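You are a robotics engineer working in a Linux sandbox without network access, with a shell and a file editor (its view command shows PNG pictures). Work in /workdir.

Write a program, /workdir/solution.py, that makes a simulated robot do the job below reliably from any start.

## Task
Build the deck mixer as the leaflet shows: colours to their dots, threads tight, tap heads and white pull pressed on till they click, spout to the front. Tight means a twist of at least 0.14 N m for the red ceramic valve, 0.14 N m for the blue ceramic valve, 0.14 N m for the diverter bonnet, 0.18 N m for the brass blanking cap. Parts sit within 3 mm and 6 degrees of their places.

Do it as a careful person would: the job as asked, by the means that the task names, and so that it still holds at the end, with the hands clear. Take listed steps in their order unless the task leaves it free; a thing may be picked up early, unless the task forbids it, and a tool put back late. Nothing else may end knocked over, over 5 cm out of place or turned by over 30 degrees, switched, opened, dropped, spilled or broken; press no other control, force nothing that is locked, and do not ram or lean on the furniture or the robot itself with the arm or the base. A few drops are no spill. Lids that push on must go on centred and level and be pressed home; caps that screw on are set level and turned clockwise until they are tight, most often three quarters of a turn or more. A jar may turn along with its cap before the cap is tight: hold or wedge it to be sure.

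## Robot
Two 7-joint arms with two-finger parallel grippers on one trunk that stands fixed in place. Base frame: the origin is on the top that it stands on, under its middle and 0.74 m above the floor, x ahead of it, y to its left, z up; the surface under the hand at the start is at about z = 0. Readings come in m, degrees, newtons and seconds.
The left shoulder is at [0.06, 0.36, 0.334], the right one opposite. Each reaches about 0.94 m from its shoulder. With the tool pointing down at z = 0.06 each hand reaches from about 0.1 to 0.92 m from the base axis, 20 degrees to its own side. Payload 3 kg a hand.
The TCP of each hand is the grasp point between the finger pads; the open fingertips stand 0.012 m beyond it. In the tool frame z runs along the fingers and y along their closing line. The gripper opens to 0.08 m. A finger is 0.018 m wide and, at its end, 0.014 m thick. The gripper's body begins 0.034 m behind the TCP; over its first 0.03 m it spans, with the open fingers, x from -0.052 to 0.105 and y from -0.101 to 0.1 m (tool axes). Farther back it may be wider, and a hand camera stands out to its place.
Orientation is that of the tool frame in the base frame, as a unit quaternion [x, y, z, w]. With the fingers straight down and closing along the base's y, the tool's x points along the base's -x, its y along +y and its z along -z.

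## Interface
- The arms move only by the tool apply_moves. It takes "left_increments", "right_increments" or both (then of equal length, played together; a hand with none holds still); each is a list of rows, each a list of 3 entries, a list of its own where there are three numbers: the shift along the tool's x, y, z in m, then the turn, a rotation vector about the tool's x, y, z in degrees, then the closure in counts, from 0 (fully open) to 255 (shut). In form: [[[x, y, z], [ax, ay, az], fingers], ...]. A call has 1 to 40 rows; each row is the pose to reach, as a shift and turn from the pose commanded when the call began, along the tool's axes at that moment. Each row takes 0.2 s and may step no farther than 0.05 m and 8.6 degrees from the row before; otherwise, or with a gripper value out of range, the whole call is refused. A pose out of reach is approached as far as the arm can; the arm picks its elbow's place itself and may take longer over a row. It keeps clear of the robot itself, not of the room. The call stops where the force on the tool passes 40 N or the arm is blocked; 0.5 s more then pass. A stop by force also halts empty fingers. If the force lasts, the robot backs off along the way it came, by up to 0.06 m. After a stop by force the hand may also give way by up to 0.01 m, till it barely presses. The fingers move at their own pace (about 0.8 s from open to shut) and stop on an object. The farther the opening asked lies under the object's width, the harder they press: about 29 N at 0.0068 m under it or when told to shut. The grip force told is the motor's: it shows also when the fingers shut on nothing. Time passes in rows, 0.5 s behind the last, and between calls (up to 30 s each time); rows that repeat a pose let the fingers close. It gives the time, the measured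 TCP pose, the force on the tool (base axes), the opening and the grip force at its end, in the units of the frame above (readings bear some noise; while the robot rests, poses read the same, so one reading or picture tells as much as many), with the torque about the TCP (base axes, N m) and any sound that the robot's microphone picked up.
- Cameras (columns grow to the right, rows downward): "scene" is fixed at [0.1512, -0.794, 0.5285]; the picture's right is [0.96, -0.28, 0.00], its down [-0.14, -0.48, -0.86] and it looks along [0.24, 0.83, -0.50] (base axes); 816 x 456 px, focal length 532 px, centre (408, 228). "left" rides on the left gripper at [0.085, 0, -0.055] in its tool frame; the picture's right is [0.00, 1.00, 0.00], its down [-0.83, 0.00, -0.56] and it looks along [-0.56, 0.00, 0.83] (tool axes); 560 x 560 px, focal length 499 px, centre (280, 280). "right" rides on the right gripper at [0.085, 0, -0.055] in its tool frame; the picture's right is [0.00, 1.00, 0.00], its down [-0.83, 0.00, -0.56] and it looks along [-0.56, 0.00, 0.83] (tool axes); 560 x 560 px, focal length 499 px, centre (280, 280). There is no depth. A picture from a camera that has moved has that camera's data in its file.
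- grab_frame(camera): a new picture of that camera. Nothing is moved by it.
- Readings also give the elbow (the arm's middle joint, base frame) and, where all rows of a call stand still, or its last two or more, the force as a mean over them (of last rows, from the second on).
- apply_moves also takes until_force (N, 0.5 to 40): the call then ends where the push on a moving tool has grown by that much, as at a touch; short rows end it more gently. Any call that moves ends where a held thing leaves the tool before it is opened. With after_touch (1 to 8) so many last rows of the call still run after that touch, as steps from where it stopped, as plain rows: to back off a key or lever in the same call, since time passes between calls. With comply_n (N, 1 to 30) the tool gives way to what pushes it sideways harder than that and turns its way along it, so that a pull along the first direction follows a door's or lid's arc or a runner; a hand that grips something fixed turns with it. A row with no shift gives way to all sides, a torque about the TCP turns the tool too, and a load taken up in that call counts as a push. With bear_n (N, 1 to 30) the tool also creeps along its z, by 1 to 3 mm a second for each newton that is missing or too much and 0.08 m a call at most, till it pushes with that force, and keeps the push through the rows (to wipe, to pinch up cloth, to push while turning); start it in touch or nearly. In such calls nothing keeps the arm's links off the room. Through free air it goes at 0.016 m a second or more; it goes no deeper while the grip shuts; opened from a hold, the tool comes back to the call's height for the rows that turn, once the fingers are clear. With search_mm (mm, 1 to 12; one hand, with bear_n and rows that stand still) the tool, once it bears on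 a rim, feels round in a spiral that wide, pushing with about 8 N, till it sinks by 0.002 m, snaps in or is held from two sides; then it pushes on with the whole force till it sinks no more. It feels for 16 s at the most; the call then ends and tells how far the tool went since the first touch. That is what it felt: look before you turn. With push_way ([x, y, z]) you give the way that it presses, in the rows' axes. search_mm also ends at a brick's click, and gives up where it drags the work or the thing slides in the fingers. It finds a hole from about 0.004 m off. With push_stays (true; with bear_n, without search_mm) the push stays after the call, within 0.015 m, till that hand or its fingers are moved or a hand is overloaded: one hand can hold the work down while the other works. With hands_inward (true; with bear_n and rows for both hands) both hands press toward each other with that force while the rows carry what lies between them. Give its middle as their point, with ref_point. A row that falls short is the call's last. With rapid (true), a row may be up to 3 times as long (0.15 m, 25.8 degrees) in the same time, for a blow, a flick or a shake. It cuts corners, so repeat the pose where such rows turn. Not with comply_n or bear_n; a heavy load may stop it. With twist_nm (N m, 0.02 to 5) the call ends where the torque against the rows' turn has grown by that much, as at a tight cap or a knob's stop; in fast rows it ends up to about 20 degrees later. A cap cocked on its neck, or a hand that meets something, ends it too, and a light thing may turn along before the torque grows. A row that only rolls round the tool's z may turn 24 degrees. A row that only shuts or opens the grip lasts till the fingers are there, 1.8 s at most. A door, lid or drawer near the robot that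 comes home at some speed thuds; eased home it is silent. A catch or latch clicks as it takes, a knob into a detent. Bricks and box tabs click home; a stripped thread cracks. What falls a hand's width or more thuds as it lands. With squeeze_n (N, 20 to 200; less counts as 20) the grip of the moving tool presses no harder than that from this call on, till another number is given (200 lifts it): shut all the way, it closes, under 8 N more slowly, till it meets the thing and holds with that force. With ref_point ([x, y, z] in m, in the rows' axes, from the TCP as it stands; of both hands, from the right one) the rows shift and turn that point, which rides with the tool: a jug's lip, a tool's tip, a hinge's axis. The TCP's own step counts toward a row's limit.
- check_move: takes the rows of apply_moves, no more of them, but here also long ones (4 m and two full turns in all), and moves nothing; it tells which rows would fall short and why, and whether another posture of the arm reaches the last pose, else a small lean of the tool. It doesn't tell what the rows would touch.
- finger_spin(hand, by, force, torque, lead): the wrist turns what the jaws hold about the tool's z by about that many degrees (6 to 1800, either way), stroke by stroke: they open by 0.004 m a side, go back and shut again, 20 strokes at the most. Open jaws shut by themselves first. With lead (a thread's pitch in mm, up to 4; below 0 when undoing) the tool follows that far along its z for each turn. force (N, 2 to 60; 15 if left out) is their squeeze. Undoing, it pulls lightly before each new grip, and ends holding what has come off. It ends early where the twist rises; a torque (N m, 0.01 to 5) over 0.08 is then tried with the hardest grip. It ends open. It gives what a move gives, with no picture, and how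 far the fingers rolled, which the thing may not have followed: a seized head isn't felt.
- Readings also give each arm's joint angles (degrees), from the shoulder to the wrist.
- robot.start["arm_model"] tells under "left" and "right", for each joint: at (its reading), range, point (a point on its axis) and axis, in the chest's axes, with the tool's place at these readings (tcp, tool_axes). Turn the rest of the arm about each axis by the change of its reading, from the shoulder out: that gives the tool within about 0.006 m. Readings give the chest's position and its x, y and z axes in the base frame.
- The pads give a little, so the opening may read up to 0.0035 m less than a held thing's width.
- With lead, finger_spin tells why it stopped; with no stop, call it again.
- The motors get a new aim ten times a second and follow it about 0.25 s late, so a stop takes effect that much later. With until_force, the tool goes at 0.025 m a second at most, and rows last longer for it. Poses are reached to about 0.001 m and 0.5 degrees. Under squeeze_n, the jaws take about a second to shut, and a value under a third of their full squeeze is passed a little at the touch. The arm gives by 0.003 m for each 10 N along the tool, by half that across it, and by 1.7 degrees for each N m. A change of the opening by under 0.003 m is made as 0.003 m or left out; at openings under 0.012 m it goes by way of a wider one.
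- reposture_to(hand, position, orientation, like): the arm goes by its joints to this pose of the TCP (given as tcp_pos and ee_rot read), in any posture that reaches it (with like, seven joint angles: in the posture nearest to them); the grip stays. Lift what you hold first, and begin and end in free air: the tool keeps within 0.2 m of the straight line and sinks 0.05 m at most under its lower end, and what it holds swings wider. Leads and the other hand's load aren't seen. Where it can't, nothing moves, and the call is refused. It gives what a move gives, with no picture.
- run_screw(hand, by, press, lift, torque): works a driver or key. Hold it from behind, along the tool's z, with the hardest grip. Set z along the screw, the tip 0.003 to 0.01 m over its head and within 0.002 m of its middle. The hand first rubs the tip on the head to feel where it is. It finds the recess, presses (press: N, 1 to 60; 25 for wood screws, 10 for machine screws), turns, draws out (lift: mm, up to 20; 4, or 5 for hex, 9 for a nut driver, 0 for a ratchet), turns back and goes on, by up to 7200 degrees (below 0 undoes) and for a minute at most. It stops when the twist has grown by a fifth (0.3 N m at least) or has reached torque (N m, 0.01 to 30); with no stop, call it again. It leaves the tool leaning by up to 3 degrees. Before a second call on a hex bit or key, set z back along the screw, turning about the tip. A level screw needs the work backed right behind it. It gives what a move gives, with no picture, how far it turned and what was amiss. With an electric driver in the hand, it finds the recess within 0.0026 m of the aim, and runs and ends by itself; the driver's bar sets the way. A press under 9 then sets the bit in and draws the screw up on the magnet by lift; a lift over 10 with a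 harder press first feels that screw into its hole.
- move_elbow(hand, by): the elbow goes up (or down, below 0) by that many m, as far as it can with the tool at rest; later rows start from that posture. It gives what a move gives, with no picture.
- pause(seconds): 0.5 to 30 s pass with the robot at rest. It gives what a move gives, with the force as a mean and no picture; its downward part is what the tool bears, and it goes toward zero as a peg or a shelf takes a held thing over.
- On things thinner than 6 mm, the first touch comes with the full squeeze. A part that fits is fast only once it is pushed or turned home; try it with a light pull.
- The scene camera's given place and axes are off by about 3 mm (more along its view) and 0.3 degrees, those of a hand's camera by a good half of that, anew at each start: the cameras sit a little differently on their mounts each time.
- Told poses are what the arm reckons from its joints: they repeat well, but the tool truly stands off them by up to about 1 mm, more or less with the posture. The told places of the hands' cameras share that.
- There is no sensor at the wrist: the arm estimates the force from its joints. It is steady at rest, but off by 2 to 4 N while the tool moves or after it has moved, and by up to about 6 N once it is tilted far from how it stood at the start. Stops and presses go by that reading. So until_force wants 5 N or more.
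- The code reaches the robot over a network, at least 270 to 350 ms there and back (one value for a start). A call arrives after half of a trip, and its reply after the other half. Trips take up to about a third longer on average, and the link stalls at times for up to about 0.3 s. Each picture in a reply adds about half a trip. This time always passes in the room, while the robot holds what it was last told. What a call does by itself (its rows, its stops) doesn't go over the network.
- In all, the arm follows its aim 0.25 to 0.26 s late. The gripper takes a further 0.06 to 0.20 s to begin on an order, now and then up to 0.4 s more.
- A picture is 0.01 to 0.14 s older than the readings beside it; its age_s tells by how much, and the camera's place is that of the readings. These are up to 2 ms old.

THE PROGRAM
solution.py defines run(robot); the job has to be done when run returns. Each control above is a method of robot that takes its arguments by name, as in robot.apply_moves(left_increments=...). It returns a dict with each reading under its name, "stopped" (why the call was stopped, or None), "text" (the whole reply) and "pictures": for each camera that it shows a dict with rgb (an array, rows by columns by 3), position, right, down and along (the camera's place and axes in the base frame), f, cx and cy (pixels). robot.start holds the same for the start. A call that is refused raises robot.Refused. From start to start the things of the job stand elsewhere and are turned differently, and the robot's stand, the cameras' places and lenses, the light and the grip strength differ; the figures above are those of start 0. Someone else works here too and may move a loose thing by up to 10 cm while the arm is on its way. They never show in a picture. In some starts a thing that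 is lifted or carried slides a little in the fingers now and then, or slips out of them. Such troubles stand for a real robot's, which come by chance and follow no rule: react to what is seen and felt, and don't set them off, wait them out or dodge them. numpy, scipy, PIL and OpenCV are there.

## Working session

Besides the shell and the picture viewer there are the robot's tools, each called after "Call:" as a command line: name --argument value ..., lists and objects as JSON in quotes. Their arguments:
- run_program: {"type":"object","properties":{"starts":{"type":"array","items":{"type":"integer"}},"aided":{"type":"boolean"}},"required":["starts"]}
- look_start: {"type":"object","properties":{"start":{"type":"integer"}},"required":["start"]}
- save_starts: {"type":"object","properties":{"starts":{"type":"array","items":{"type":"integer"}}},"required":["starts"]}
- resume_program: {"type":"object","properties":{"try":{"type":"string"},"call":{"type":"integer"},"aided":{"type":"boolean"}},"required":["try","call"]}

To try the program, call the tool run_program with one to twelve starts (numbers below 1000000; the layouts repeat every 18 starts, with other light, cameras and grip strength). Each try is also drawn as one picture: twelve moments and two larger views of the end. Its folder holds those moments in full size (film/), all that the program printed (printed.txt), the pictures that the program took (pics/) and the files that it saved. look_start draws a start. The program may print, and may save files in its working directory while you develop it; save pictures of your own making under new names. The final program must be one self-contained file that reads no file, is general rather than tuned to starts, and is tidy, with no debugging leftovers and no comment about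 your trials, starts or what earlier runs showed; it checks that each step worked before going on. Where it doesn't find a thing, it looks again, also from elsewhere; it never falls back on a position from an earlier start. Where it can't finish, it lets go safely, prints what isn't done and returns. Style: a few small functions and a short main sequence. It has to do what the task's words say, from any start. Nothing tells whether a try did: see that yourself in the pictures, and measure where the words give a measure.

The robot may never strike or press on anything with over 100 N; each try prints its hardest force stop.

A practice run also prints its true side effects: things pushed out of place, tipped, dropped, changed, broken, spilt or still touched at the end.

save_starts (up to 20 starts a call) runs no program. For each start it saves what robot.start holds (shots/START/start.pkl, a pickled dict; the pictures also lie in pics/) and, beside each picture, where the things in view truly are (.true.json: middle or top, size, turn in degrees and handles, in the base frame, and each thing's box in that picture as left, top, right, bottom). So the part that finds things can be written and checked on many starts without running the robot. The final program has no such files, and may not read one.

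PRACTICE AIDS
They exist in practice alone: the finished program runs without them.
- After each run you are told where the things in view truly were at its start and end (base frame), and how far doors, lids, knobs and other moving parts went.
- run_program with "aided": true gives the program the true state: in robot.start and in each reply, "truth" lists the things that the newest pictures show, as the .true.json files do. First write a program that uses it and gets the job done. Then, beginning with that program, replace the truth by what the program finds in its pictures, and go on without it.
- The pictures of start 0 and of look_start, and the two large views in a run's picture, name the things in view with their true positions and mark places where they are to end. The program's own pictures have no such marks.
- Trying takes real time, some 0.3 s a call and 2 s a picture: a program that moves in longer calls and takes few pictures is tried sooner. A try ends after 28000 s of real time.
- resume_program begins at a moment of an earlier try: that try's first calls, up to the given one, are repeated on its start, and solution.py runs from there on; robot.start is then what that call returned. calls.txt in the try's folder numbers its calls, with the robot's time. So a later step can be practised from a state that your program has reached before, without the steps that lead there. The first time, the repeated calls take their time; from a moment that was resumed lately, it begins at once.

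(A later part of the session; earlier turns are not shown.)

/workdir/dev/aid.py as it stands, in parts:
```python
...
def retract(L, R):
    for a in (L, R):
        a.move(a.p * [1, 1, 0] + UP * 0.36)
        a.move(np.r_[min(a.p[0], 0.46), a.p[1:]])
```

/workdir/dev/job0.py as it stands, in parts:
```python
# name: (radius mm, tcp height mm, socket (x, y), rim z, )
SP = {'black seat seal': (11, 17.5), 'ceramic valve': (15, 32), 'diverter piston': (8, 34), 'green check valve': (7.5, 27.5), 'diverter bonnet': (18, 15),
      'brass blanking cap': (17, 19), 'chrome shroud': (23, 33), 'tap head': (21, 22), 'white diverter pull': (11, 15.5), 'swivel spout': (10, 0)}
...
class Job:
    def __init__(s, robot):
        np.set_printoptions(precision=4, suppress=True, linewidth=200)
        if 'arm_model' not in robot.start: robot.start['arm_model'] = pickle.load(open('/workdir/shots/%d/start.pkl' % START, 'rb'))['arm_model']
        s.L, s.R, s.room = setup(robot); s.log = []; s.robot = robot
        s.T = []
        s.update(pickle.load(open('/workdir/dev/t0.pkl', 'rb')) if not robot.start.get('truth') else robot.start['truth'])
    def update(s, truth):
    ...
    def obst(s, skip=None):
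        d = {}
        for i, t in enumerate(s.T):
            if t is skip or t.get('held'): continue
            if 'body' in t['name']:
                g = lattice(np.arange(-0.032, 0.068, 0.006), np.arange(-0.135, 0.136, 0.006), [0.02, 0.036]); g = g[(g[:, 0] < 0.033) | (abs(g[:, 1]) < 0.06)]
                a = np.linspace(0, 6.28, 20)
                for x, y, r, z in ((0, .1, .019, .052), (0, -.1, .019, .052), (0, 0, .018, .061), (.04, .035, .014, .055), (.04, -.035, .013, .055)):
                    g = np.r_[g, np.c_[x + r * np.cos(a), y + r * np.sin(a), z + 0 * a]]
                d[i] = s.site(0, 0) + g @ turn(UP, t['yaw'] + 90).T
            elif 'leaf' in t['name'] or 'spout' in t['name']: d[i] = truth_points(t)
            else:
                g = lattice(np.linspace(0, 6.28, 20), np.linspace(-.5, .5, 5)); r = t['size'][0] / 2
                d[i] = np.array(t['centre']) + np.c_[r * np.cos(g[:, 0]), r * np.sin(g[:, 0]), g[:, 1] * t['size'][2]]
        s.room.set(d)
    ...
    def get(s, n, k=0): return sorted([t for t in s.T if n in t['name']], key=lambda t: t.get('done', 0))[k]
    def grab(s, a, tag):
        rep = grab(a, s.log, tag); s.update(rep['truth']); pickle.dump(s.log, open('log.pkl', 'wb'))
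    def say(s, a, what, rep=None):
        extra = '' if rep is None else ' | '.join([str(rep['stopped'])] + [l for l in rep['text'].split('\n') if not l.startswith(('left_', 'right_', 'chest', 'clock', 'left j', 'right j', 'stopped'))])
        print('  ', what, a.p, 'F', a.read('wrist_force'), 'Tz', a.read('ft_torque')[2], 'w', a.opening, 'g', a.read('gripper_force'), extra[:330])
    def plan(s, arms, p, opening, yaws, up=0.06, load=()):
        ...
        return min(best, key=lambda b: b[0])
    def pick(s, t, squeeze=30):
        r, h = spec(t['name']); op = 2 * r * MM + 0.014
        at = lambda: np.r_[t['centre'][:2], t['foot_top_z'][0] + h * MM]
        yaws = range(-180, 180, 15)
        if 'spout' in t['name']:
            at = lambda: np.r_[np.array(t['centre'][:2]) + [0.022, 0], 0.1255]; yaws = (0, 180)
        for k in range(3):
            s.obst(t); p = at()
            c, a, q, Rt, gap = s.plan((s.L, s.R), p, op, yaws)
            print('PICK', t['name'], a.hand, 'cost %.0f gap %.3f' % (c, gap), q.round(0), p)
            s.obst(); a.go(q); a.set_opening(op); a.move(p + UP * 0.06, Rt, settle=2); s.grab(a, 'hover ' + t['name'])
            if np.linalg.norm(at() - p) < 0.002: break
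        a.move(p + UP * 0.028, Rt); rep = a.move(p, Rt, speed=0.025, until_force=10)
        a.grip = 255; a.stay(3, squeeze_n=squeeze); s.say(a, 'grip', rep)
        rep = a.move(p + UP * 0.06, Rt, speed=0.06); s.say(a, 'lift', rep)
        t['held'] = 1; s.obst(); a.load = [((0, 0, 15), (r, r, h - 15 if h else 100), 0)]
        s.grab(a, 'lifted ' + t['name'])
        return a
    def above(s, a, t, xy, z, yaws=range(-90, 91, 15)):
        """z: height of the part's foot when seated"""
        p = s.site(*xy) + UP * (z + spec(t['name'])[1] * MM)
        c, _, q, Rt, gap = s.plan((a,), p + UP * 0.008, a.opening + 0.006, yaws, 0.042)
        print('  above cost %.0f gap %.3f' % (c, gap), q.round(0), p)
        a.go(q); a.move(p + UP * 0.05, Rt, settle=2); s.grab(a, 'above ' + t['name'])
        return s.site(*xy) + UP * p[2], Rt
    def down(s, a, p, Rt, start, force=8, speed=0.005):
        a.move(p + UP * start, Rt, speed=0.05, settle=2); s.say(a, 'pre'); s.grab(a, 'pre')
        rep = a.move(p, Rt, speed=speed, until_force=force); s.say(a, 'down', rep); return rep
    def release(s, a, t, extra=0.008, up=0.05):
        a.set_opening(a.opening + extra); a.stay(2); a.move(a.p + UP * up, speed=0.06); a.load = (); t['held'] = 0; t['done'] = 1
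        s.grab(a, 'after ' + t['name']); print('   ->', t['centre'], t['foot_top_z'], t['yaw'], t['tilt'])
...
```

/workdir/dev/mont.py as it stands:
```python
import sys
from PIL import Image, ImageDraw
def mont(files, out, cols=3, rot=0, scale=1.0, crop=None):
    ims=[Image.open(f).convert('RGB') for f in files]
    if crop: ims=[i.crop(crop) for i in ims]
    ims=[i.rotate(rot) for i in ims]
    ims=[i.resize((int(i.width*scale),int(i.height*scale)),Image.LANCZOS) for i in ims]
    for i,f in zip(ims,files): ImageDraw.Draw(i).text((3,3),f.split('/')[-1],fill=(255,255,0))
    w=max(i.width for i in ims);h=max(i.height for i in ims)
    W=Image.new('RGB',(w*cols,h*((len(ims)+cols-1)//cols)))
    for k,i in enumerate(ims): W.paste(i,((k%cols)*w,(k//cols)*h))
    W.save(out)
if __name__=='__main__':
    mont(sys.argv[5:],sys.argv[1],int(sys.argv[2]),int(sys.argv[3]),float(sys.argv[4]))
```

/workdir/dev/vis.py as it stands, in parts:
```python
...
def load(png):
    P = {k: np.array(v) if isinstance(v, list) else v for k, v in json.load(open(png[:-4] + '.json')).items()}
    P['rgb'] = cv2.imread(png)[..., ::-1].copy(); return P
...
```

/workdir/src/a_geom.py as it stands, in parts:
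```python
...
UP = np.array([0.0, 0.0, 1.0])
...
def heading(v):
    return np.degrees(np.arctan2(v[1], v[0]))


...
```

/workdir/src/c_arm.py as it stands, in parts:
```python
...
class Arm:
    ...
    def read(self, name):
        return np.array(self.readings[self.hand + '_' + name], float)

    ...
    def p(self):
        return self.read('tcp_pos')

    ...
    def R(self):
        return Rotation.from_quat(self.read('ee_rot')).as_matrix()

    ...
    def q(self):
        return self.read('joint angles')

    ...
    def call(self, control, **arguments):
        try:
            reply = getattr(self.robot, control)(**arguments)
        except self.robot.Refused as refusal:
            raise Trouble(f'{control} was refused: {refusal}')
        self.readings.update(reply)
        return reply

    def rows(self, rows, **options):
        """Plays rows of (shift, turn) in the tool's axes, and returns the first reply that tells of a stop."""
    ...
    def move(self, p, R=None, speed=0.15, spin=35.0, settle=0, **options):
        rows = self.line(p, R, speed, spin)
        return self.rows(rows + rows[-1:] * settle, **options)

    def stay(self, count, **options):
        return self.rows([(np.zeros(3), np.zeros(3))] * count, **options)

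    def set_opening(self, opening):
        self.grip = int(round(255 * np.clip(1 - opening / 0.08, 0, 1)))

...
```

View /workdir/runs/013_start8/film.png

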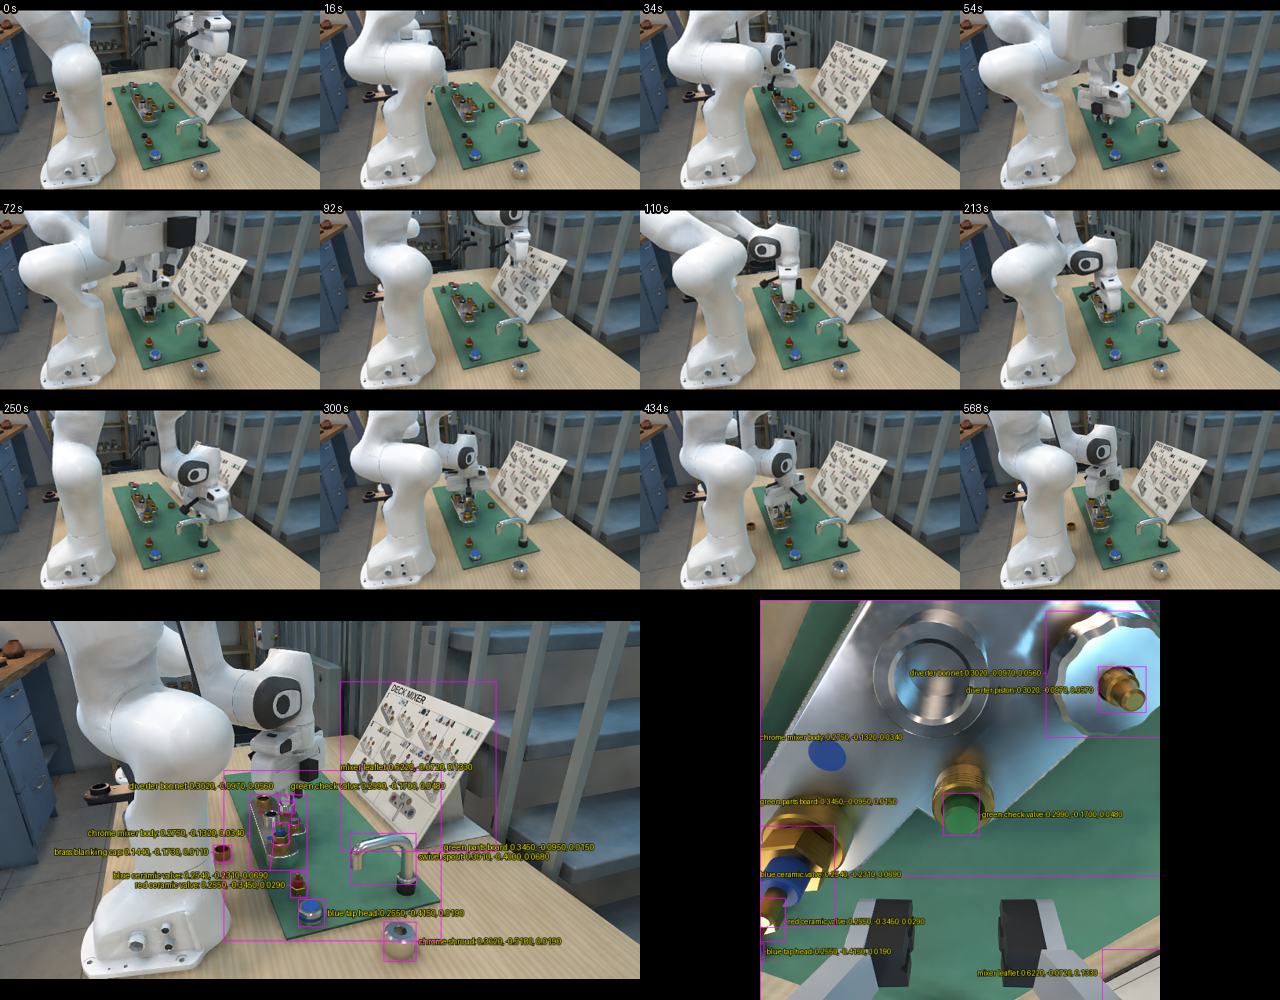

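```bash
cd /workdir && cat >> dev/job0.py <<'E'
Z3 = np.zeros(3)
def roll(a, deg, rate, dz=0.0, **kw):
    n = int(np.ceil(abs(deg) / rate)); y0 = heading(a.R[:, 0])
    rep = a.rows([(np.array([0, 0, dz * k / n]), np.array([0, 0, deg * k / n])) for k in range(1, n + 1)], **kw)
    return rep, (y0 - heading(a.R[:, 0]) + 180) % 360 - 180
def strokes(j, a, t, sweep=120, n=14, **kw):
    w = a.opening
    for k in range(n):
        rep, d = roll(a, sweep, 12, twist_nm=0.1, **kw); j.say(a, 'turn %.0f' % d, rep)
        j.grab(a, 'turn'); b = j.get('body'); print('      truth', t['centre'], t['yaw'], t['tilt'], 'body', b['centre'], b['yaw'])
        a.set_opening(w + 0.006); a.stay(2); roll(a, -d, 24); a.grip = 255; a.stay(3); j.say(a, 'regrip')
        if rep['stopped']: break
    for tw in (0.1, 0.15, 0.2, 0.25, 0.3):
        rep, d = roll(a, 40, 1.5, twist_nm=tw); j.say(a, 'tight %.2f %.1f' % (tw, d), rep)
        j.grab(a, 'turn'); b = j.get('body'); print('      truth', t['centre'], t['yaw'], t['tilt'], 'body', b['centre'], b['yaw'])
        a.set_opening(w + 0.006); a.stay(3); j.say(a, 'open'); roll(a, -d, 24); a.grip = 255; a.stay(3); j.say(a, 'regrip')
E
cat > dev/e9.py <<'E'
START = 8
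def run(robot):
    j = Job(robot); retract(j.L, j.R)
    t = j.get('seal'); a = j.pick(t); p, Rt = j.above(a, t, (0, 0.1), 0.0465); j.down(a, p, Rt, 0.009); j.release(a, t)
    t = j.get('blue cer'); a = j.pick(t); p, Rt = j.above(a, t, (0, 0.1), 0.040, yaws=(90, 105)); j.down(a, p, Rt, 0.016)
    strokes(j, a, t, bear_n=5); j.release(a, t, 0.008)
E
cat src/a_geom.py src/c_arm.py dev/aid.py dev/job0.py dev/e9.py > solution.py
```

```text
(no output)
```

Call:
run_program --starts '[8]' --aided true

```text
start 8: the program ran to its end; ended at 140 s after 76 calls; force stops 0; side effects: none; picture: runs/014_start8/film.png
truly, at the start (base frame, m): chrome mixer body middle [0.317, -0.095, 0.034], turned -90.0 degrees; black seat seal middle [0.165, 0.052, 0.005], turned 67.0 degrees; chrome shroud middle [0.314, 0.129, 0.025], turned -6.0 degrees; black seat seal middle [0.255, -0.28, 0.011], turned -90.0 degrees; chrome shroud middle [0.362, -0.518, 0.019], turned 51.0 degrees; diverter piston middle [0.39, -0.118, 0.028], turned 16.0 degrees; green check valve middle [0.478, -0.314, 0.018], turned 76.0 degrees; swivel spout middle [0.391, -0.4, 0.068], turned -90.0 degrees; red ceramic valve middle [0.255, -0.345, 0.029], turned -90.0 degrees; red tap head middle [0.33, 0.19, 0.019], turned -90.0 degrees; blue ceramic valve middle [0.255, 0.155, 0.029], turned -90.0 degrees; blue tap head middle [0.255, -0.415, 0.019], turned -90.0 degrees; diverter bonnet middle [0.322, 0.251, 0.014], turned -32.0 degrees; white diverter pull middle [0.429, 0.203, 0.015], turned 141.0 degrees; brass blanking cap middle [0.441, -0.092, 0.017], turned -87.0 degrees; mixer leaflet middle [0.622, -0.072, 0.133], turned -90.0 degrees
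truly, at the end (base frame, m): chrome mixer body middle [0.317, -0.095, 0.034], turned -90.0 degrees; chrome shroud middle [0.314, 0.129, 0.025], turned -6.0 degrees; black seat seal middle [0.255, -0.28, 0.011], turned -90.0 degrees; chrome shroud middle [0.362, -0.518, 0.019], turned 51.0 degrees; diverter piston middle [0.39, -0.118, 0.028], turned 16.0 degrees; green check valve middle [0.478, -0.314, 0.018], turned 76.0 degrees; swivel spout middle [0.391, -0.4, 0.068], turned -90.0 degrees; red ceramic valve middle [0.255, -0.345, 0.029], turned -90.0 degrees; red tap head middle [0.33, 0.19, 0.019], turned -90.0 degrees; blue ceramic valve middle [0.299, 0.005, 0.069], turned 75.0 degrees; blue tap head middle [0.255, -0.415, 0.019], turned -90.0 degrees; diverter bonnet middle [0.322, 0.251, 0.014], turned -32.0 degrees; white diverter pull middle [0.429, 0.203, 0.015], turned 141.0 degrees; brass blanking cap middle [0.441, -0.092, 0.017], turned -87.0 degrees; green parts board middle [0.345, -0.095, 0.015], turned -90.0 degrees; mixer leaflet middle [0.622, -0.072, 0.133], turned -90.0 degrees
0171 g 26.0 stopped in row 13 (right hand): the force on the tool changed by as much as was asked; the commanded pose now lies on the row's line, as far along as the tool got
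   turn 120 [0.2999 0.0056 0.0783] F [-1.5 -0.1  4. ] Tz -0.15 w 0.0171 g 26.2 None
      truth [0.3, 0.005, 0.069] -137.0 0 body [0.317, -0.095, 0.034] -90.0
   regrip [0.2996 0.0051 0.0783] F [-1.3 -1.5  7.6] Tz -0.13 w 0.0171 g 26.2 
   turn 12 [0.2991 0.0046 0.078 ] F [-1.  -0.5  1.6] Tz -0.02 w 0.0171 g 25.9 stopped in row 3 (right hand): the torque grew by the amount asked; the commanded pose is now the measured one
      truth [0.3, 0.006, 0.069] -120.0 0 body [0.317, -0.095, 0.034] -90.0
   regrip [0.2993 0.0046 0.0781] F [-1.4  0.1  0.6] Tz -0.17 w 0.0171 g 26.1 
   tight 0.10 7.1 [0.2989 0.0045 0.0781] F [ 0.2 -0.3  1.5] Tz -0.09 w 0.0171 g 26.0 stopped in row 7 (right hand): the torque grew by the amount asked; the commanded pose is now the measured one
      truth [0.3, 0.006, 0.069] -128.0 0 body [0.317, -0.095, 0.034] -90.0
   open [0.2989 0.0045 0.078 ] F [ 0.1 -0.1  1.5] Tz -0.09 w 0.0231 g 0.0 
   regrip [0.2989 0.0045 0.0781] F [-0.6  1.   0.7] Tz -0.07 w 0.0171 g 26.3 
   tight 0.15 40.0 [0.2991 0.0043 0.0781] F [-0.8  0.3  1. ] Tz -0.17 w 0.0171 g 25.9 None
      truth [0.3, 0.005, 0.069] -168.0 0 body [0.317, -0.095, 0.034] -90.0
   open [0.2991 0.0043 0.078 ] F [-0.7  0.4  0.8] Tz -0.13 w 0.0231 g 0.1 
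   regrip [0.2989 0.0043 0.0781] F [ 0.2 -0.5  1. ] Tz -0.16 w 0.0171 g 26.1 
   tight 0.20 39.9 [0.2991 0.0044 0.0781] F [-2.2 -0.1  0.4] Tz -0.05 w 0.0171 g 26.0 None
      truth [0.3, 0.005, 0.069] 153.0 0 body [0.317, -0.095, 0.034] -90.0
   open [0.2991 0.0044 0.0781] F [-2.  -0.1  0.4] Tz -0.05 w 0.0231 g 0.0 
   regrip [0.2988 0.0043 0.0781] F [-1.2 -0.7  0. ] Tz -0.12 w 0.0171 g 27.5 
   tight 0.25 39.8 [0.2991 0.0047 0.0781] F [-0.3 -0.8  1.2] Tz -0.23 w 0.0171 g 27.3 None
      truth [0.3, 0.005, 0.069] 114.0 0 body [0.317, -0.095, 0.034] -90.0
   open [0.2991 0.0046 0.0781] F [-0.5 -0.8  1.1] Tz -0.22 w 0.0231 g 0.0 
   regrip [0.2988 0.0048 0.0781] F [-0.9  0.   0.7] Tz -0.26 w 0.0171 g 26.0 
   tight 0.30 40.0 [0.299  0.0045 0.0781] F [-0.3  0.4  0.7] Tz -0.09 w 0.0171 g 25.9 None
      truth [0.3, 0.005, 0.069] 74.0 0 body [0.317, -0.095, 0.034] -90.0
   open [0.299  0.0045 0.0781] F [-0.6  0.5  0.5] Tz -0.13 w 0.0231 g 0.1 
   regrip [0.2989 0.0044 0.0781] F [-0.2  0.1  1.7] Tz -0.16 w 0.0171 g 25.9 
   -> [0.299, 0.005, 0.069] [0.046, 0.091] 75.0 0
```

```bash
cd /workdir; cat runs/014_start8/printed.txt | cut -c1-170; tail -1 runs/014_start8/calls.txt
```

```text
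PICK black seat seal right cost 25 gap 0.016 [ 64.  12.  10. 151.  -7.  17.  21.] [0.165  0.052  0.0175]
   grip [0.1656 0.0519 0.0177] F [-0.7 -0.8  1.8] Tz -0.06 w 0.021 g 27.9 None
   lift [0.1647 0.0515 0.0781] F [ 0.5  0.2 -0.8] Tz -0.05 w 0.021 g 27.4 None
  above cost 16 gap 0.009 [ 57.   6.  -0. 150.   0.  24.  -3.] [0.2995 0.005  0.064 ]
   pre [0.2992 0.0055 0.0734] F [-2.3 -1.1  0.6] Tz -0.07 w 0.021 g 27.1 
   down [0.2997 0.0052 0.0643] F [-0.8 -0.9  2.1] Tz -0.15 w 0.021 g 27.3 None
   -> [0.3, 0.005, 0.041] [0.036, 0.046] 67.0 0
PICK blue ceramic valve right cost 14 gap 0.017 [ 69.  23.   1. 127.  -0.  30.  55.] [0.255 0.155 0.038]
   grip [0.2548 0.1546 0.038 ] F [-0.8 -0.9  1.1] Tz 0.01 w 0.0171 g 25.7 None
   lift [0.2549 0.1546 0.0975] F [-0.3 -1.5 -0.6] Tz -0.12 w 0.0171 g 26.0 None
  above cost 12 gap 0.017 [ 58.   5.  -1. 150.   0.  25. -33.] [0.2995 0.005  0.072 ]
   pre [0.2993 0.0047 0.0874] F [-0.8 -0.3  0.2] Tz -0.05 w 0.0171 g 26.0 
   down [0.2997 0.0054 0.0784] F [-1.6 -0.5  1.9] Tz 0.0 w 0.0171 g 26.0 stopped in row 13 (right hand): the force on the tool changed by as much as was asked; the comman
   turn 120 [0.2999 0.0056 0.0783] F [-1.5 -0.1  4. ] Tz -0.15 w 0.0171 g 26.2 None
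      truth [0.3, 0.005, 0.069] -137.0 0 body [0.317, -0.095, 0.034] -90.0
   regrip [0.2996 0.0051 0.0783] F [-1.3 -1.5  7.6] Tz -0.13 w 0.0171 g 26.2 
   turn 12 [0.2991 0.0046 0.078 ] F [-1.  -0.5  1.6] Tz -0.02 w 0.0171 g 25.9 stopped in row 3 (right hand): the torque grew by the amount asked; the commanded pose is no
      truth [0.3, 0.006, 0.069] -120.0 0 body [0.317, -0.095, 0.034] -90.0
   regrip [0.2993 0.0046 0.0781] F [-1.4  0.1  0.6] Tz -0.17 w 0.0171 g 26.1 
   tight 0.10 7.1 [0.2989 0.0045 0.0781] F [ 0.2 -0.3  1.5] Tz -0.09 w 0.0171 g 26.0 stopped in row 7 (right hand): the torque grew by the amount asked; the commanded pos
      truth [0.3, 0.006, 0.069] -128.0 0 body [0.317, -0.095, 0.034] -90.0
   open [0.2989 0.0045 0.078 ] F [ 0.1 -0.1  1.5] Tz -0.09 w 0.0231 g 0.0 
   regrip [0.2989 0.0045 0.0781] F [-0.6  1.   0.7] Tz -0.07 w 0.0171 g 26.3 
   tight 0.15 40.0 [0.2991 0.0043 0.0781] F [-0.8  0.3  1. ] Tz -0.17 w 0.0171 g 25.9 None
      truth [0.3, 0.005, 0.069] -168.0 0 body [0.317, -0.095, 0.034] -90.0
   open [0.2991 0.0043 0.078 ] F [-0.7  0.4  0.8] Tz -0.13 w 0.0231 g 0.1 
   regrip [0.2989 0.0043 0.0781] F [ 0.2 -0.5  1. ] Tz -0.16 w 0.0171 g 26.1 
   tight 0.20 39.9 [0.2991 0.0044 0.0781] F [-2.2 -0.1  0.4] Tz -0.05 w 0.0171 g 26.0 None
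      truth [0.3, 0.005, 0.069] 153.0 0 body [0.317, -0.095, 0.034] -90.0
   open [0.2991 0.0044 0.0781] F [-2.  -0.1  0.4] Tz -0.05 w 0.0231 g 0.0 
   regrip [0.2988 0.0043 0.0781] F [-1.2 -0.7  0. ] Tz -0.12 w 0.0171 g 27.5 
   tight 0.25 39.8 [0.2991 0.0047 0.0781] F [-0.3 -0.8  1.2] Tz -0.23 w 0.0171 g 27.3 None
      truth [0.3, 0.005, 0.069] 114.0 0 body [0.317, -0.095, 0.034] -90.0
   open [0.2991 0.0046 0.0781] F [-0.5 -0.8  1.1] Tz -0.22 w 0.0231 g 0.0 
   regrip [0.2988 0.0048 0.0781] F [-0.9  0.   0.7] Tz -0.26 w 0.0171 g 26.0 
   tight 0.30 40.0 [0.299  0.0045 0.0781] F [-0.3  0.4  0.7] Tz -0.09 w 0.0171 g 25.9 None
      truth [0.3, 0.005, 0.069] 74.0 0 body [0.317, -0.095, 0.034] -90.0
   open [0.299  0.0045 0.0781] F [-0.6  0.5  0.5] Tz -0.13 w 0.0231 g 0.1 
   regrip [0.2989 0.0044 0.0781] F [-0.2  0.1  1.7] Tz -0.16 w 0.0171 g 25.9 
   -> [0.299, 0.005, 0.069] [0.046, 0.091] 75.0 0
76 139.6 s grab_frame
```

```bash
cd /workdir && python3 - <<'E'
import pickle, json
T=[t for c in ('scene','left','right') for t in json.load(open(f'shots/8/pics/000_{c}.true.json'))['things']]
pickle.dump(T,open('dev/t0.pkl','wb'))
E
sed -i "s|s.update(pickle.load(open('/workdir/dev/t0.pkl', 'rb')) if not robot.start.get('truth') else robot.start\['truth'\])|s.update(pickle.load(open('/workdir/dev/t0.pkl', 'rb'))); s.update(robot.start.get('truth') or [])|" dev/job0.py
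cat > dev/e10.py <<'E'
START = 8
def run(robot):
    j = Job(robot); a = j.R; t = j.get('blue cer'); a.set_opening(0.028)
    j.grab(a, 'x'); print(t)
    a.move(np.r_[a.p[:2], 0.0805], speed=0.03, until_force=8)
    for k in range(8):
        rep = a.call('finger_spin', hand=a.hand, by=120, force=20, torque=0.2); j.say(a, 'spin', rep); print(a.q.round(0), rep['clock'])
        j.grab(a, 'turn'); b = j.get('body'); print('      truth', t['centre'], t['foot_top_z'], t['yaw'], t['tilt'], 'body', b['centre'], b['yaw'])
        if 'twist' in rep['text']: print(rep['text']); break
E
cat src/a_geom.py src/c_arm.py dev/aid.py dev/job0.py dev/e10.py > solution.py; ls runs/014_start8/pics
```

```text
000_left.json
000_left.png
000_right.json
000_right.png
000_scene.json
000_scene.png
013_right.json
013_right.png
019_right.json
019_right.png
023_right.json
023_right.png
025_right.json
025_right.png
030_right.json
030_right.png
034_right.json
034_right.png
040_right.json
040_right.png
044_right.json
044_right.png
046_right.json
046_right.png
050_right.json
050_right.png
057_right.json
057_right.png
063_right.json
063_right.png
070_right.json
070_right.png
077_right.json
077_right.png
083_right.json
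083_right.png
089_right.json
089_right.png
096_right.json
096_right.png
```

Call:
resume_program --try "014_start8" --call 76 --aided true

```text
start 8: the program ran to its end; ended at 263 s after 18 calls; force stops 0; side effects: none; picture: runs/015_start8/film.png
truly, at the start (base frame, m): chrome mixer body middle [0.317, -0.095, 0.034], turned -90.0 degrees; black seat seal middle [0.165, 0.052, 0.005], turned 67.0 degrees; chrome shroud middle [0.314, 0.129, 0.025], turned -6.0 degrees; black seat seal middle [0.255, -0.28, 0.011], turned -90.0 degrees; chrome shroud middle [0.362, -0.518, 0.019], turned 51.0 degrees; diverter piston middle [0.39, -0.118, 0.028], turned 16.0 degrees; green check valve middle [0.478, -0.314, 0.018], turned 76.0 degrees; swivel spout middle [0.391, -0.4, 0.068], turned -90.0 degrees; red ceramic valve middle [0.255, -0.345, 0.029], turned -90.0 degrees; red tap head middle [0.33, 0.19, 0.019], turned -90.0 degrees; blue ceramic valve middle [0.255, 0.155, 0.029], turned -90.0 degrees; blue tap head middle [0.255, -0.415, 0.019], turned -90.0 degrees; diverter bonnet middle [0.322, 0.251, 0.014], turned -32.0 degrees; white diverter pull middle [0.429, 0.203, 0.015], turned 141.0 degrees; brass blanking cap middle [0.441, -0.092, 0.017], turned -87.0 degrees; mixer leaflet middle [0.622, -0.072, 0.133], turned -90.0 degrees
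truly, at the end (base frame, m): chrome mixer body middle [0.317, -0.095, 0.034], turned -90.0 degrees; chrome shroud middle [0.314, 0.129, 0.025], turned -6.0 degrees; black seat seal middle [0.255, -0.28, 0.011], turned -90.0 degrees; chrome shroud middle [0.362, -0.518, 0.019], turned 51.0 degrees; diverter piston middle [0.39, -0.118, 0.028], turned 16.0 degrees; green check valve middle [0.478, -0.314, 0.018], turned 76.0 degrees; swivel spout middle [0.391, -0.4, 0.068], turned -90.0 degrees; red ceramic valve middle [0.255, -0.345, 0.029], turned -90.0 degrees; blue ceramic valve middle [0.301, 0.005, 0.069], turned -157.0 degrees; blue tap head middle [0.255, -0.415, 0.019], turned -90.0 degrees; white diverter pull middle [0.429, 0.203, 0.015], turned 141.0 degrees; brass blanking cap middle [0.441, -0.092, 0.017], turned -87.0 degrees; green parts board middle [0.345, -0.095, 0.015], turned -90.0 degrees; mixer leaflet middle [0.622, -0.072, 0.133], turned -90.0 degrees
{'name': 'blue ceramic valve', 'centre': [0.299, 0.005, 0.069], 'size': [0.031, 0.027, 0.045], 'yaw': 75.0, 'tilt': 0, 'foot_top_z': [0.046, 0.091], 'box': [307, 190, 322, 212]}
   spin [0.2987 0.0046 0.0808] F [-0.8 -0.9  0.5] Tz -0.09 w 0.0283 g 0.0 None | fingers rolled: 120.0 | strokes: 2
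[ 62.  12.  -5. 149.   4.  18.  84.] 151.1
      truth [0.299, 0.005, 0.069] [0.046, 0.091] -43.0 0 body [0.317, -0.095, 0.034] -90.0
   spin [0.2993 0.0051 0.0802] F [-2.2  0.3  1.1] Tz -0.14 w 0.0283 g 0.1 None | fingers rolled: 120.0 | strokes: 2
[ 87.  14. -27. 149.  20.  20.  72.] 167.0
      truth [0.3, 0.005, 0.069] [0.046, 0.091] -161.0 0 body [0.317, -0.095, 0.034] -90.0
   spin [0.2989 0.0044 0.0799] F [-0.7  0.1  0.6] Tz -0.09 w 0.0283 g 0.1 None | fingers rolled: 120.0 | strokes: 2
[ 87.  14. -27. 149.  19.  20.  73.] 183.2
      truth [0.299, 0.004, 0.069] [0.046, 0.091] 79.0 0 body [0.317, -0.095, 0.034] -90.0
   spin [0.299  0.0042 0.0791] F [-1.2 -0.1  0.1] Tz -0.21 w 0.0283 g 0.1 None | fingers rolled: 120.0 | strokes: 2
[ 87.  14. -27. 149.  19.  19.  73.] 199.1
      truth [0.3, 0.004, 0.069] [0.046, 0.091] -41.0 0 body [0.317, -0.095, 0.034] -90.0
   spin [0.2994 0.0044 0.0791] F [-2.4 -0.4 -0.4] Tz -0.02 w 0.0283 g 0.0 None | fingers rolled: 120.0 | strokes: 2
[ 86.  14. -26. 149.  19.  19.  72.] 214.7
      truth [0.3, 0.004, 0.069] [0.046, 0.091] -160.0 0 body [0.317, -0.095, 0.034] -90.0
   spin [0.3001 0.0046 0.079 ] F [-1.1 -0.9  1.6] Tz 0.04 w 0.0283 g 0.0 None | fingers rolled: 120.0 | strokes: 2
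[ 86.  14. -26. 149.  19.  19.  73.] 230.6
      truth [0.301, 0.005, 0.069] [0.046, 0.091] 81.0 0 body [0.317, -0.095, 0.034] -90.0
   spin [0.2994 0.0049 0.0785] F [-1.9  0.1  0.5] Tz -0.13 w 0.0283 g 0.0 None | fingers rolled: 120.0 | strokes: 2
[ 88.  15. -27. 149.  19.  19.  73.] 246.2
      truth [0.3, 0.005, 0.069] [0.046, 0.091] -39.0 0 body [0.317, -0.095, 0.034] -90.0
   spin [0.2996 0.0047 0.0791] F [-2.3 -1.8  0. ] Tz -0.04 w 0.0283 g 0.1 None | fingers rolled: 120.0 | strokes: 2
[ 87.  14. -27. 148.  19.  20.  73.] 262.7
      truth [0.301, 0.005, 0.069] [0.046, 0.091] -157.0 0 body [0.317, -0.095, 0.034] -90.0
```

```bash
cd /workdir && cat > dev/e10.py <<'E'
START = 8
def run(robot):
    j = Job(robot); a = j.R; t = j.get('blue cer'); a.set_opening(0.028)
    j.grab(a, 'x'); print(t)
    a.move(np.r_[a.p[:2], 0.083], speed=0.03, until_force=8)
    for k in range(3):
        rep = a.call('finger_spin', hand=a.hand, by=450, force=20, torque=0.2, lead=1.5); j.say(a, 'spin', rep); print(a.q.round(0), rep['clock'])
        j.grab(a, 'turn'); b = j.get('body'); print('      truth', t['centre'], t['foot_top_z'], t['yaw'], t['tilt'], 'body', b['centre'], b['yaw'])
        if 'twist' in rep['text']: break
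    print(rep['text'])
    a.grip = 255; a.stay(3); rep = a.move(a.p + UP * 0.01, speed=0.01, until_force=8); j.say(a, 'pull', rep)
    j.grab(a, 'turn'); b = j.get('body'); print('      truth', t['centre'], t['foot_top_z'], t['yaw'], t['tilt'], 'body', b['centre'], b['yaw'])
E
cat src/a_geom.py src/c_arm.py dev/aid.py dev/job0.py dev/e10.py > solution.py; python3 dev/mont.py /tmp/m.png 3 0 0.8 runs/014_start8/pics/0{30,34,40,44,46,96}_right.png
```

```text
(no output)
```

Call:
resume_program --try "014_start8" --call 76 --aided true

```text
start 8: the program ran to its end; ended at 248 s after 11 calls; force stops 0; side effects: mixer blue valve is still touched; picture: runs/016_start8/film.png
truly, at the start (base frame, m): chrome mixer body middle [0.317, -0.095, 0.034], turned -90.0 degrees; black seat seal middle [0.165, 0.052, 0.005], turned 67.0 degrees; chrome shroud middle [0.314, 0.129, 0.025], turned -6.0 degrees; black seat seal middle [0.255, -0.28, 0.011], turned -90.0 degrees; chrome shroud middle [0.362, -0.518, 0.019], turned 51.0 degrees; diverter piston middle [0.39, -0.118, 0.028], turned 16.0 degrees; green check valve middle [0.478, -0.314, 0.018], turned 76.0 degrees; swivel spout middle [0.391, -0.4, 0.068], turned -90.0 degrees; red ceramic valve middle [0.255, -0.345, 0.029], turned -90.0 degrees; red tap head middle [0.33, 0.19, 0.019], turned -90.0 degrees; blue ceramic valve middle [0.255, 0.155, 0.029], turned -90.0 degrees; blue tap head middle [0.255, -0.415, 0.019], turned -90.0 degrees; diverter bonnet middle [0.322, 0.251, 0.014], turned -32.0 degrees; white diverter pull middle [0.429, 0.203, 0.015], turned 141.0 degrees; brass blanking cap middle [0.441, -0.092, 0.017], turned -87.0 degrees; mixer leaflet middle [0.622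, -0.072, 0.133], turned -90.0 degrees
truly, at the end (base frame, m): chrome mixer body middle [0.317, -0.095, 0.034], turned -90.0 degrees; black seat seal middle [0.3, 0.005, 0.041], turned 67.0 degrees; chrome shroud middle [0.314, 0.129, 0.025], turned -6.0 degrees; black seat seal middle [0.255, -0.28, 0.011], turned -90.0 degrees; chrome shroud middle [0.362, -0.518, 0.019], turned 51.0 degrees; diverter piston middle [0.39, -0.118, 0.028], turned 16.0 degrees; green check valve middle [0.478, -0.314, 0.018], turned 76.0 degrees; swivel spout middle [0.391, -0.4, 0.068], turned -90.0 degrees; red ceramic valve middle [0.255, -0.345, 0.029], turned -90.0 degrees; red tap head middle [0.33, 0.19, 0.019], turned -90.0 degrees; blue ceramic valve middle [0.301, 0.004, 0.078], turned 171.0 degrees; blue tap head middle [0.255, -0.415, 0.019], turned -90.0 degrees; diverter bonnet middle [0.322, 0.251, 0.014], turned -32.0 degrees; white diverter pull middle [0.429, 0.203, 0.015], turned 141.0 degrees; brass blanking cap middle [0.441, -0.092, 0.017], turned -87.0 degrees; green parts board middle [0.345, -0.095, 0.015], turned -90.0 degrees
{'name': 'blue ceramic valve', 'centre': [0.299, 0.005, 0.069], 'size': [0.031, 0.027, 0.045], 'yaw': 75.0, 'tilt': 0, 'foot_top_z': [0.046, 0.091], 'box': [307, 190, 322, 212]}
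   spin [0.2992 0.0042 0.0835] F [-1.9 -0.1  0.7] Tz -0.15 w 0.028 g 0.1 None | fingers rolled: 450.0 | strokes: 4
[ 78.  12. -19. 149.  13.  20.  47.] 173.2
      truth [0.3, 0.004, 0.069] [0.046, 0.091] -10.0 0 body [0.317, -0.095, 0.034] -90.0
   spin [0.2997 0.0043 0.0836] F [-0.4 -0.3  0. ] Tz 0.02 w 0.028 g 0.0 None | fingers rolled: 450.0 | strokes: 4
[114.  20. -51. 147.  40.  26. 118.] 204.5
      truth [0.3, 0.004, 0.069] [0.046, 0.091] -100.0 0 body [0.317, -0.095, 0.034] -90.0
   spin [0.2998 0.0035 0.0835] F [-1.4 -0.7  0. ] Tz -0.18 w 0.028 g 0.1 None | fingers rolled: 450.0 | strokes: 4
[ 67.  12. -10. 149.   7.  20.  51.] 243.1
      truth [0.301, 0.004, 0.069] [0.046, 0.091] 171.0 0 body [0.317, -0.095, 0.034] -90.0
clock: 243.1
left_tcp_pos: [0.1931, 0.6459, 0.3887]
left_ee_rot: [-0.538, 0.843, 0.001, -0.001]
left_wrist_force: [1.2, -1.8, 2.2]
left_mean force: [1.05, -1.65, 2.3]
left_ft_torque: [0.35, 0.18, 0.11]
left_width: 0.0801
left_gripper_force: 0.0
left_joint angles: [-63.3, -45.0, -1.3, 150.0, -1.2, 75.0, 1.2]
left_elbow: [-0.0161, 0.2139, 0.616]
right_tcp_pos: [0.2998, 0.0035, 0.0835]
right_ee_rot: [0.001, 1.0, 0.0, -0.006]
right_wrist_force: [-1.4, -0.7, 0.0]
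right_mean force: [-1.64, -0.38, 0.35]
right_ft_torque: [0.15, -0.2, -0.18]
right_width: 0.028
right_gripper_force: 0.1
right_joint angles: [67.2, 11.9, -9.5, 149.0, 7.4, 19.8, 51.0]
right_elbow: [0.1291, -0.232, 0.6259]
chest position: [-0.0002, 0.0001, 0.3341]
chest axes: [[1.0, 0.0, 0.0], [0.0, 1.0, 0.0], [0.0, 0.0, 1.0]]
fingers rolled: 450.0
strokes: 4
   pull [0.3    0.0038 0.0931] F [-0.1 -2.5 -1.3] Tz -0.16 w 0.0171 g 26.0 None
      truth [0.301, 0.004, 0.078] [0.055, 0.101] 171.0 2 body [0.317, -0.095, 0.034] -90.0
```

View /tmp/m.png

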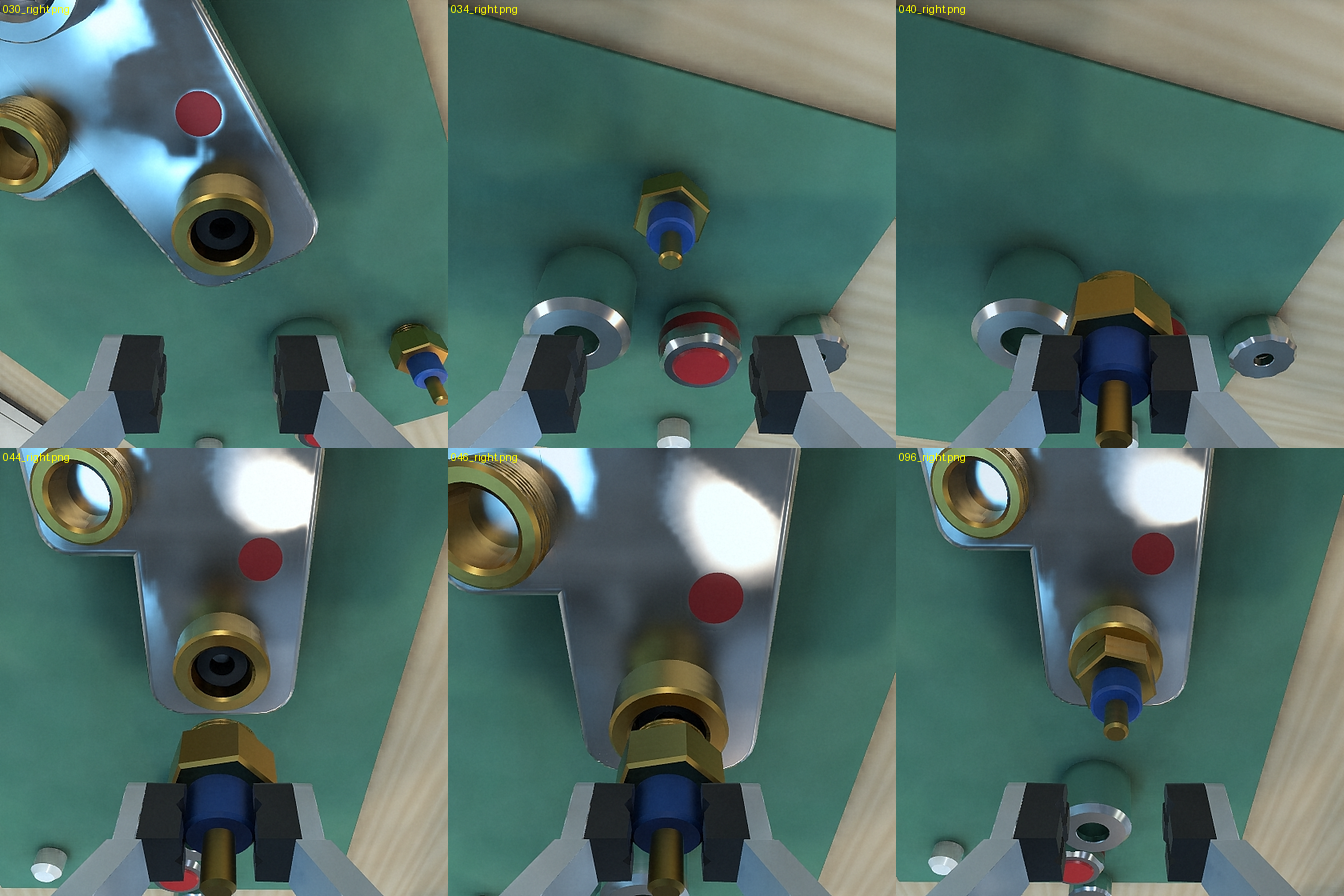

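```bash
cd /workdir && python3 - <<'E'
s=open('dev/job0.py').read()
s=s[:s.index('Z3 = np.zeros')]
s=s.replace("def pick(s, t, squeeze=30):","def pick(s, t, squeeze=30, arms=None):").replace("s.plan((s.L, s.R), p, op, yaws)","s.plan(arms or (s.L, s.R), p, op, yaws)")
s=s.replace("(.04, .035, .014, .055), (.04, -.035, .013, .055)","(.042, .036, .014, .054), (.042, -.036, .013, .054)")
s=s.replace("'ceramic valve': (15, 32)","'ceramic valve': (15, 35)").replace("'diverter bonnet': (18, 15)","'diverter bonnet': (18, 17)")
s=s.replace("'/workdir/dev/t0.pkl'","'/workdir/dev/t%d.pkl' % START")
s+='''
def roll(a, deg, rate, dz=0.0, **kw):
    n = int(np.ceil(abs(deg) / rate)); y0 = heading(a.R[:, 0])
    rep = a.rows([(np.array([0, 0, dz * k / n]), np.array([0, 0, deg * k / n])) for k in range(1, n + 1)], **kw)
    return rep, (y0 - heading(a.R[:, 0]) + 90) % 360 - 90
def tr(j, a, t):
    j.grab(a, 'turn'); b = j.get('body'); print('      truth', t['centre'], t['foot_top_z'], t['yaw'], t['tilt'], 'body', b['centre'], b['yaw'])
def strokes(j, a, t, sweep=100, n=14, tws=(0.15, 0.2, 0.25, 0.3, 0.4), **kw):
    w = a.opening; a.set_opening(w + 0.006); a.stay(3); a.move(a.p + UP * 0.001); tr(j, a, t); a.grip = 255; a.stay(3, squeeze_n=200)
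    for k in range(n):
        rep, d = roll(a, sweep, 10, twist_nm=0.16, **kw); j.say(a, 'turn %.0f' % d, rep); tr(j, a, t)
        a.set_opening(w + 0.006); a.stay(3); roll(a, -d, 24); a.grip = 255; a.stay(3)
        if rep['stopped'] and d < 25: break
    for tw in tws:
        rep, d = roll(a, 40, 1.5, twist_nm=tw); j.say(a, 'tight %.2f %.1f' % (tw, d), rep); tr(j, a, t)
        a.set_opening(w + 0.006); a.stay(3); j.say(a, 'open'); roll(a, -d, 24); a.grip = 255; a.stay(3); j.say(a, 'regrip')
def press(j, a, t, forces=(10, 15, 20, 25, 30, 35)):
    for f in forces:
        rep = a.stay(8, bear_n=min(f, 30)); j.say(a, 'press %d' % f, rep); tr(j, a, t)
        if 'click' in rep['text']: break
'''
open('dev/job0.py','w').write(s)
import pickle, json
for k in range(18):
    T=[t for c in ('scene','left','right') for t in json.load(open(f'shots/{k}/pics/000_{c}.true.json'))['things']]
    pickle.dump(T,open(f'dev/t{k}.pkl','wb'))
E
cat > dev/e11.py <<'E'
START = 0
def near(j, n, x, y): return min([t for t in j.T if n in t['name']], key=lambda t: np.hypot(t['centre'][0] - x, t['centre'][1] - y))
def run(robot):
    j = Job(robot); retract(j.L, j.R)
    t = near(j, 'seal', .228, .186); a = j.pick(t, arms=(j.R,)); p, Rt = j.above(a, t, (0, 0.1), 0.0465); j.down(a, p, Rt, 0.009); j.release(a, t)
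    t = j.get('red cer'); a = j.pick(t); p, Rt = j.above(a, t, (0, 0.1), 0.042, yaws=(0, 15, 30, -15, -30)); j.down(a, p, Rt, 0.014)
    strokes(j, a, t); j.release(a, t, 0.008)
    t = j.get('piston'); a = j.pick(t); p, Rt = j.above(a, t, (0.042, 0.036), 0.035); j.down(a, p, Rt, 0.025); j.release(a, t)
    t = j.get('check'); a = j.pick(t); p, Rt = j.above(a, t, (0.042, -0.036), 0.0405); j.down(a, p, Rt, 0.02); j.release(a, t)
    t = j.get('bonnet'); a = j.pick(t, arms=(j.R,)); p, Rt = j.above(a, t, (0.042, 0.036), 0.042, yaws=(90,)); j.down(a, p, Rt, 0.042); strokes(j, a, t, tws=(0.15, 0.2, 0.25, 0.3)); j.release(a, t)
    t = j.get('brass'); a = j.pick(t, arms=(j.L,)); p, Rt = j.above(a, t, (0.042, -0.036), 0.042, yaws=(8,)); j.down(a, p, Rt, 0.024); strokes(j, a, t, tws=(0.15, 0.2, 0.25, 0.3)); j.release(a, t)
    t = near(j, 'shroud', .329, .163); a = j.pick(t, arms=(j.R,)); p, Rt = j.above(a, t, (0, 0.1), 0.034); a.move(p + UP * 0.062); j.down(a, p, Rt, 0.03); j.release(a, t)
E
python3 - <<'E'
s=open('/workdir/dev/job0.py').read()
s=s.replace("p + UP * 0.008, a.opening + 0.006, yaws, 0.042)","p + UP * 0.012, a.opening + 0.006, yaws, 0.055)").replace("a.move(p + UP * 0.05, Rt, settle=2); s.grab(a, 'above","a.move(p + UP * 0.067, Rt, settle=2); s.grab(a, 'above")
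open('/workdir/dev/job0.py','w').write(s)
s=open('/workdir/dev/e11.py').read()
s=s.replace(" a.move(p + UP * 0.062);","")
s+='''    t = j.get('red tap'); a = j.pick(t, arms=(j.R,)); p, Rt = j.above(a, t, (0, 0.1), 0.065); j.down(a, p, Rt, 0.03); press(j, a, t); j.release(a, t)
    t = j.get('pull'); a = j.pick(t); p, Rt = j.above(a, t, (0.042, 0.036), 0.062); j.down(a, p, Rt, 0.021); press(j, a, t); j.release(a, t)
'''
open('/workdir/dev/e11.py','w').write(s)
E
cat src/a_geom.py src/c_arm.py dev/aid.py dev/job0.py dev/e11.py > solution.py
```

```text
(no output)
```

Call:
run_program --starts '[0]' --aided true

```text
start 0: the program crashed; ended at 61 s after 36 calls; force stops 0; side effects: none; picture: runs/017_start0/film.png
truly, at the start (base frame, m): chrome mixer body middle [0.313, -0.037, 0.034], turned -91.0 degrees; black seat seal middle [0.228, 0.186, 0.011], turned 30.0 degrees; chrome shroud middle [0.329, 0.163, 0.025], turned -91.0 degrees; black seat seal middle [0.25, -0.221, 0.011], turned -91.0 degrees; chrome shroud middle [0.325, -0.237, 0.025], turned -91.0 degrees; diverter piston middle [0.413, 0.024, 0.028], turned 55.0 degrees; green check valve middle [0.468, -0.153, 0.018], turned 166.0 degrees; swivel spout middle [0.384, -0.343, 0.068], turned -91.0 degrees; red ceramic valve middle [0.249, -0.286, 0.029], turned -91.0 degrees; red tap head middle [0.33, 0.248, 0.019], turned -91.0 degrees; blue ceramic valve middle [0.214, 0.287, 0.019], turned 116.0 degrees; blue tap head middle [0.248, -0.356, 0.019], turned -91.0 degrees; diverter bonnet middle [0.484, 0.224, 0.014], turned 77.0 degrees; white diverter pull middle [0.415, 0.267, 0.015], turned -91.0 degrees; brass blanking cap middle [0.429, -0.109, 0.017],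 turned 95.0 degrees; mixer leaflet middle [0.603, -0.093, 0.133], turned -90.0 degrees
truly, at the end (base frame, m): black seat seal middle [0.25, -0.221, 0.011], turned -91.0 degrees; chrome shroud middle [0.325, -0.237, 0.025], turned -91.0 degrees; swivel spout middle [0.384, -0.343, 0.068], turned -91.0 degrees; blue tap head middle [0.248, -0.356, 0.019], turned -91.0 degrees; diverter bonnet middle [0.484, 0.224, 0.014], turned 77.0 degrees; mixer leaflet middle [0.603, -0.093, 0.133], turned -90.0 degrees
truly, parts that move: boot dryer key slides from 0 (shut) to 4 (open) mm: -0 at the start, -0 to -0 on the way, -0 at the end
PICK black seat seal right cost 22 gap 0.014 [ 71.  27.   2. 122.  -2.  31.  -1.] [0.228  0.186  0.0235]
   grip [0.2285 0.1861 0.0241] F [-0.7  0.   0.4] Tz -0.05 w 0.0212 g 29.4 None
   lift [0.2276 0.186  0.0833] F [-1.   1.1 -3.3] Tz -0.06 w 0.0212 g 28.9 None
  above cost 7 gap 0.013 [ 62.  10.  -2. 140.   1.  30.   0.] [0.2972 0.0633 0.064 ]
   pre [0.2974 0.0638 0.0733] F [-0.3  0.5 -1.4] Tz -0.03 w 0.0212 g 29.2 
   down [0.2976 0.0636 0.064 ] F [-1.3  0.6 -0.5] Tz -0.01 w 0.0212 g 28.9 None
   -> [0.297, 0.062, 0.041] [0.036, 0.046] 15.0 0
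PICK red ceramic valve left cost 113 gap 0.012 [ 49.  43.  29.  97. -26.  47. -76.] [ 0.249 -0.286  0.041]
Traceback (most recent call last):
  File "solution.py", line 199, in call
    reply = getattr(self.robot, control)(**arguments)
Refused: it found no way there; nothing moved

During handling of the above exception, another exception occurred:

Traceback (most recent call last):
  File "solution.py", line 488, in run
    t = j.get('red cer'); a = j.pick(t); p, Rt = j.above(a, t, (0, 0.1), 0.042, yaws=(0, 15, 30, -15, -30)); j.down(a, p, Rt, 0.014)
                              ~~~~~~^^^
  File "solution.py", line 438, in pick
    s.obst(); a.go(q); a.set_opening(op); a.move(p + UP * 0.06, Rt, settle=2); s.grab(a, 'hover ' + t['name'])
              ~~~~^^^
  File "solution.py", line 344, in go
    self.travel(goal)
    ~~~~~~~~~~~^^^^^^
  File "solution.py", line 329, in travel
    reply = self.call('reposture_to', hand=self.hand, position=p[0].tolist(), like=q.tolist(),
  File "solution.py", line 201, in call
    raise Trouble(f'{control} was refused: {refusal}')
<run_path>.Trouble: reposture_to was refused: it found no way there; nothing moved
```

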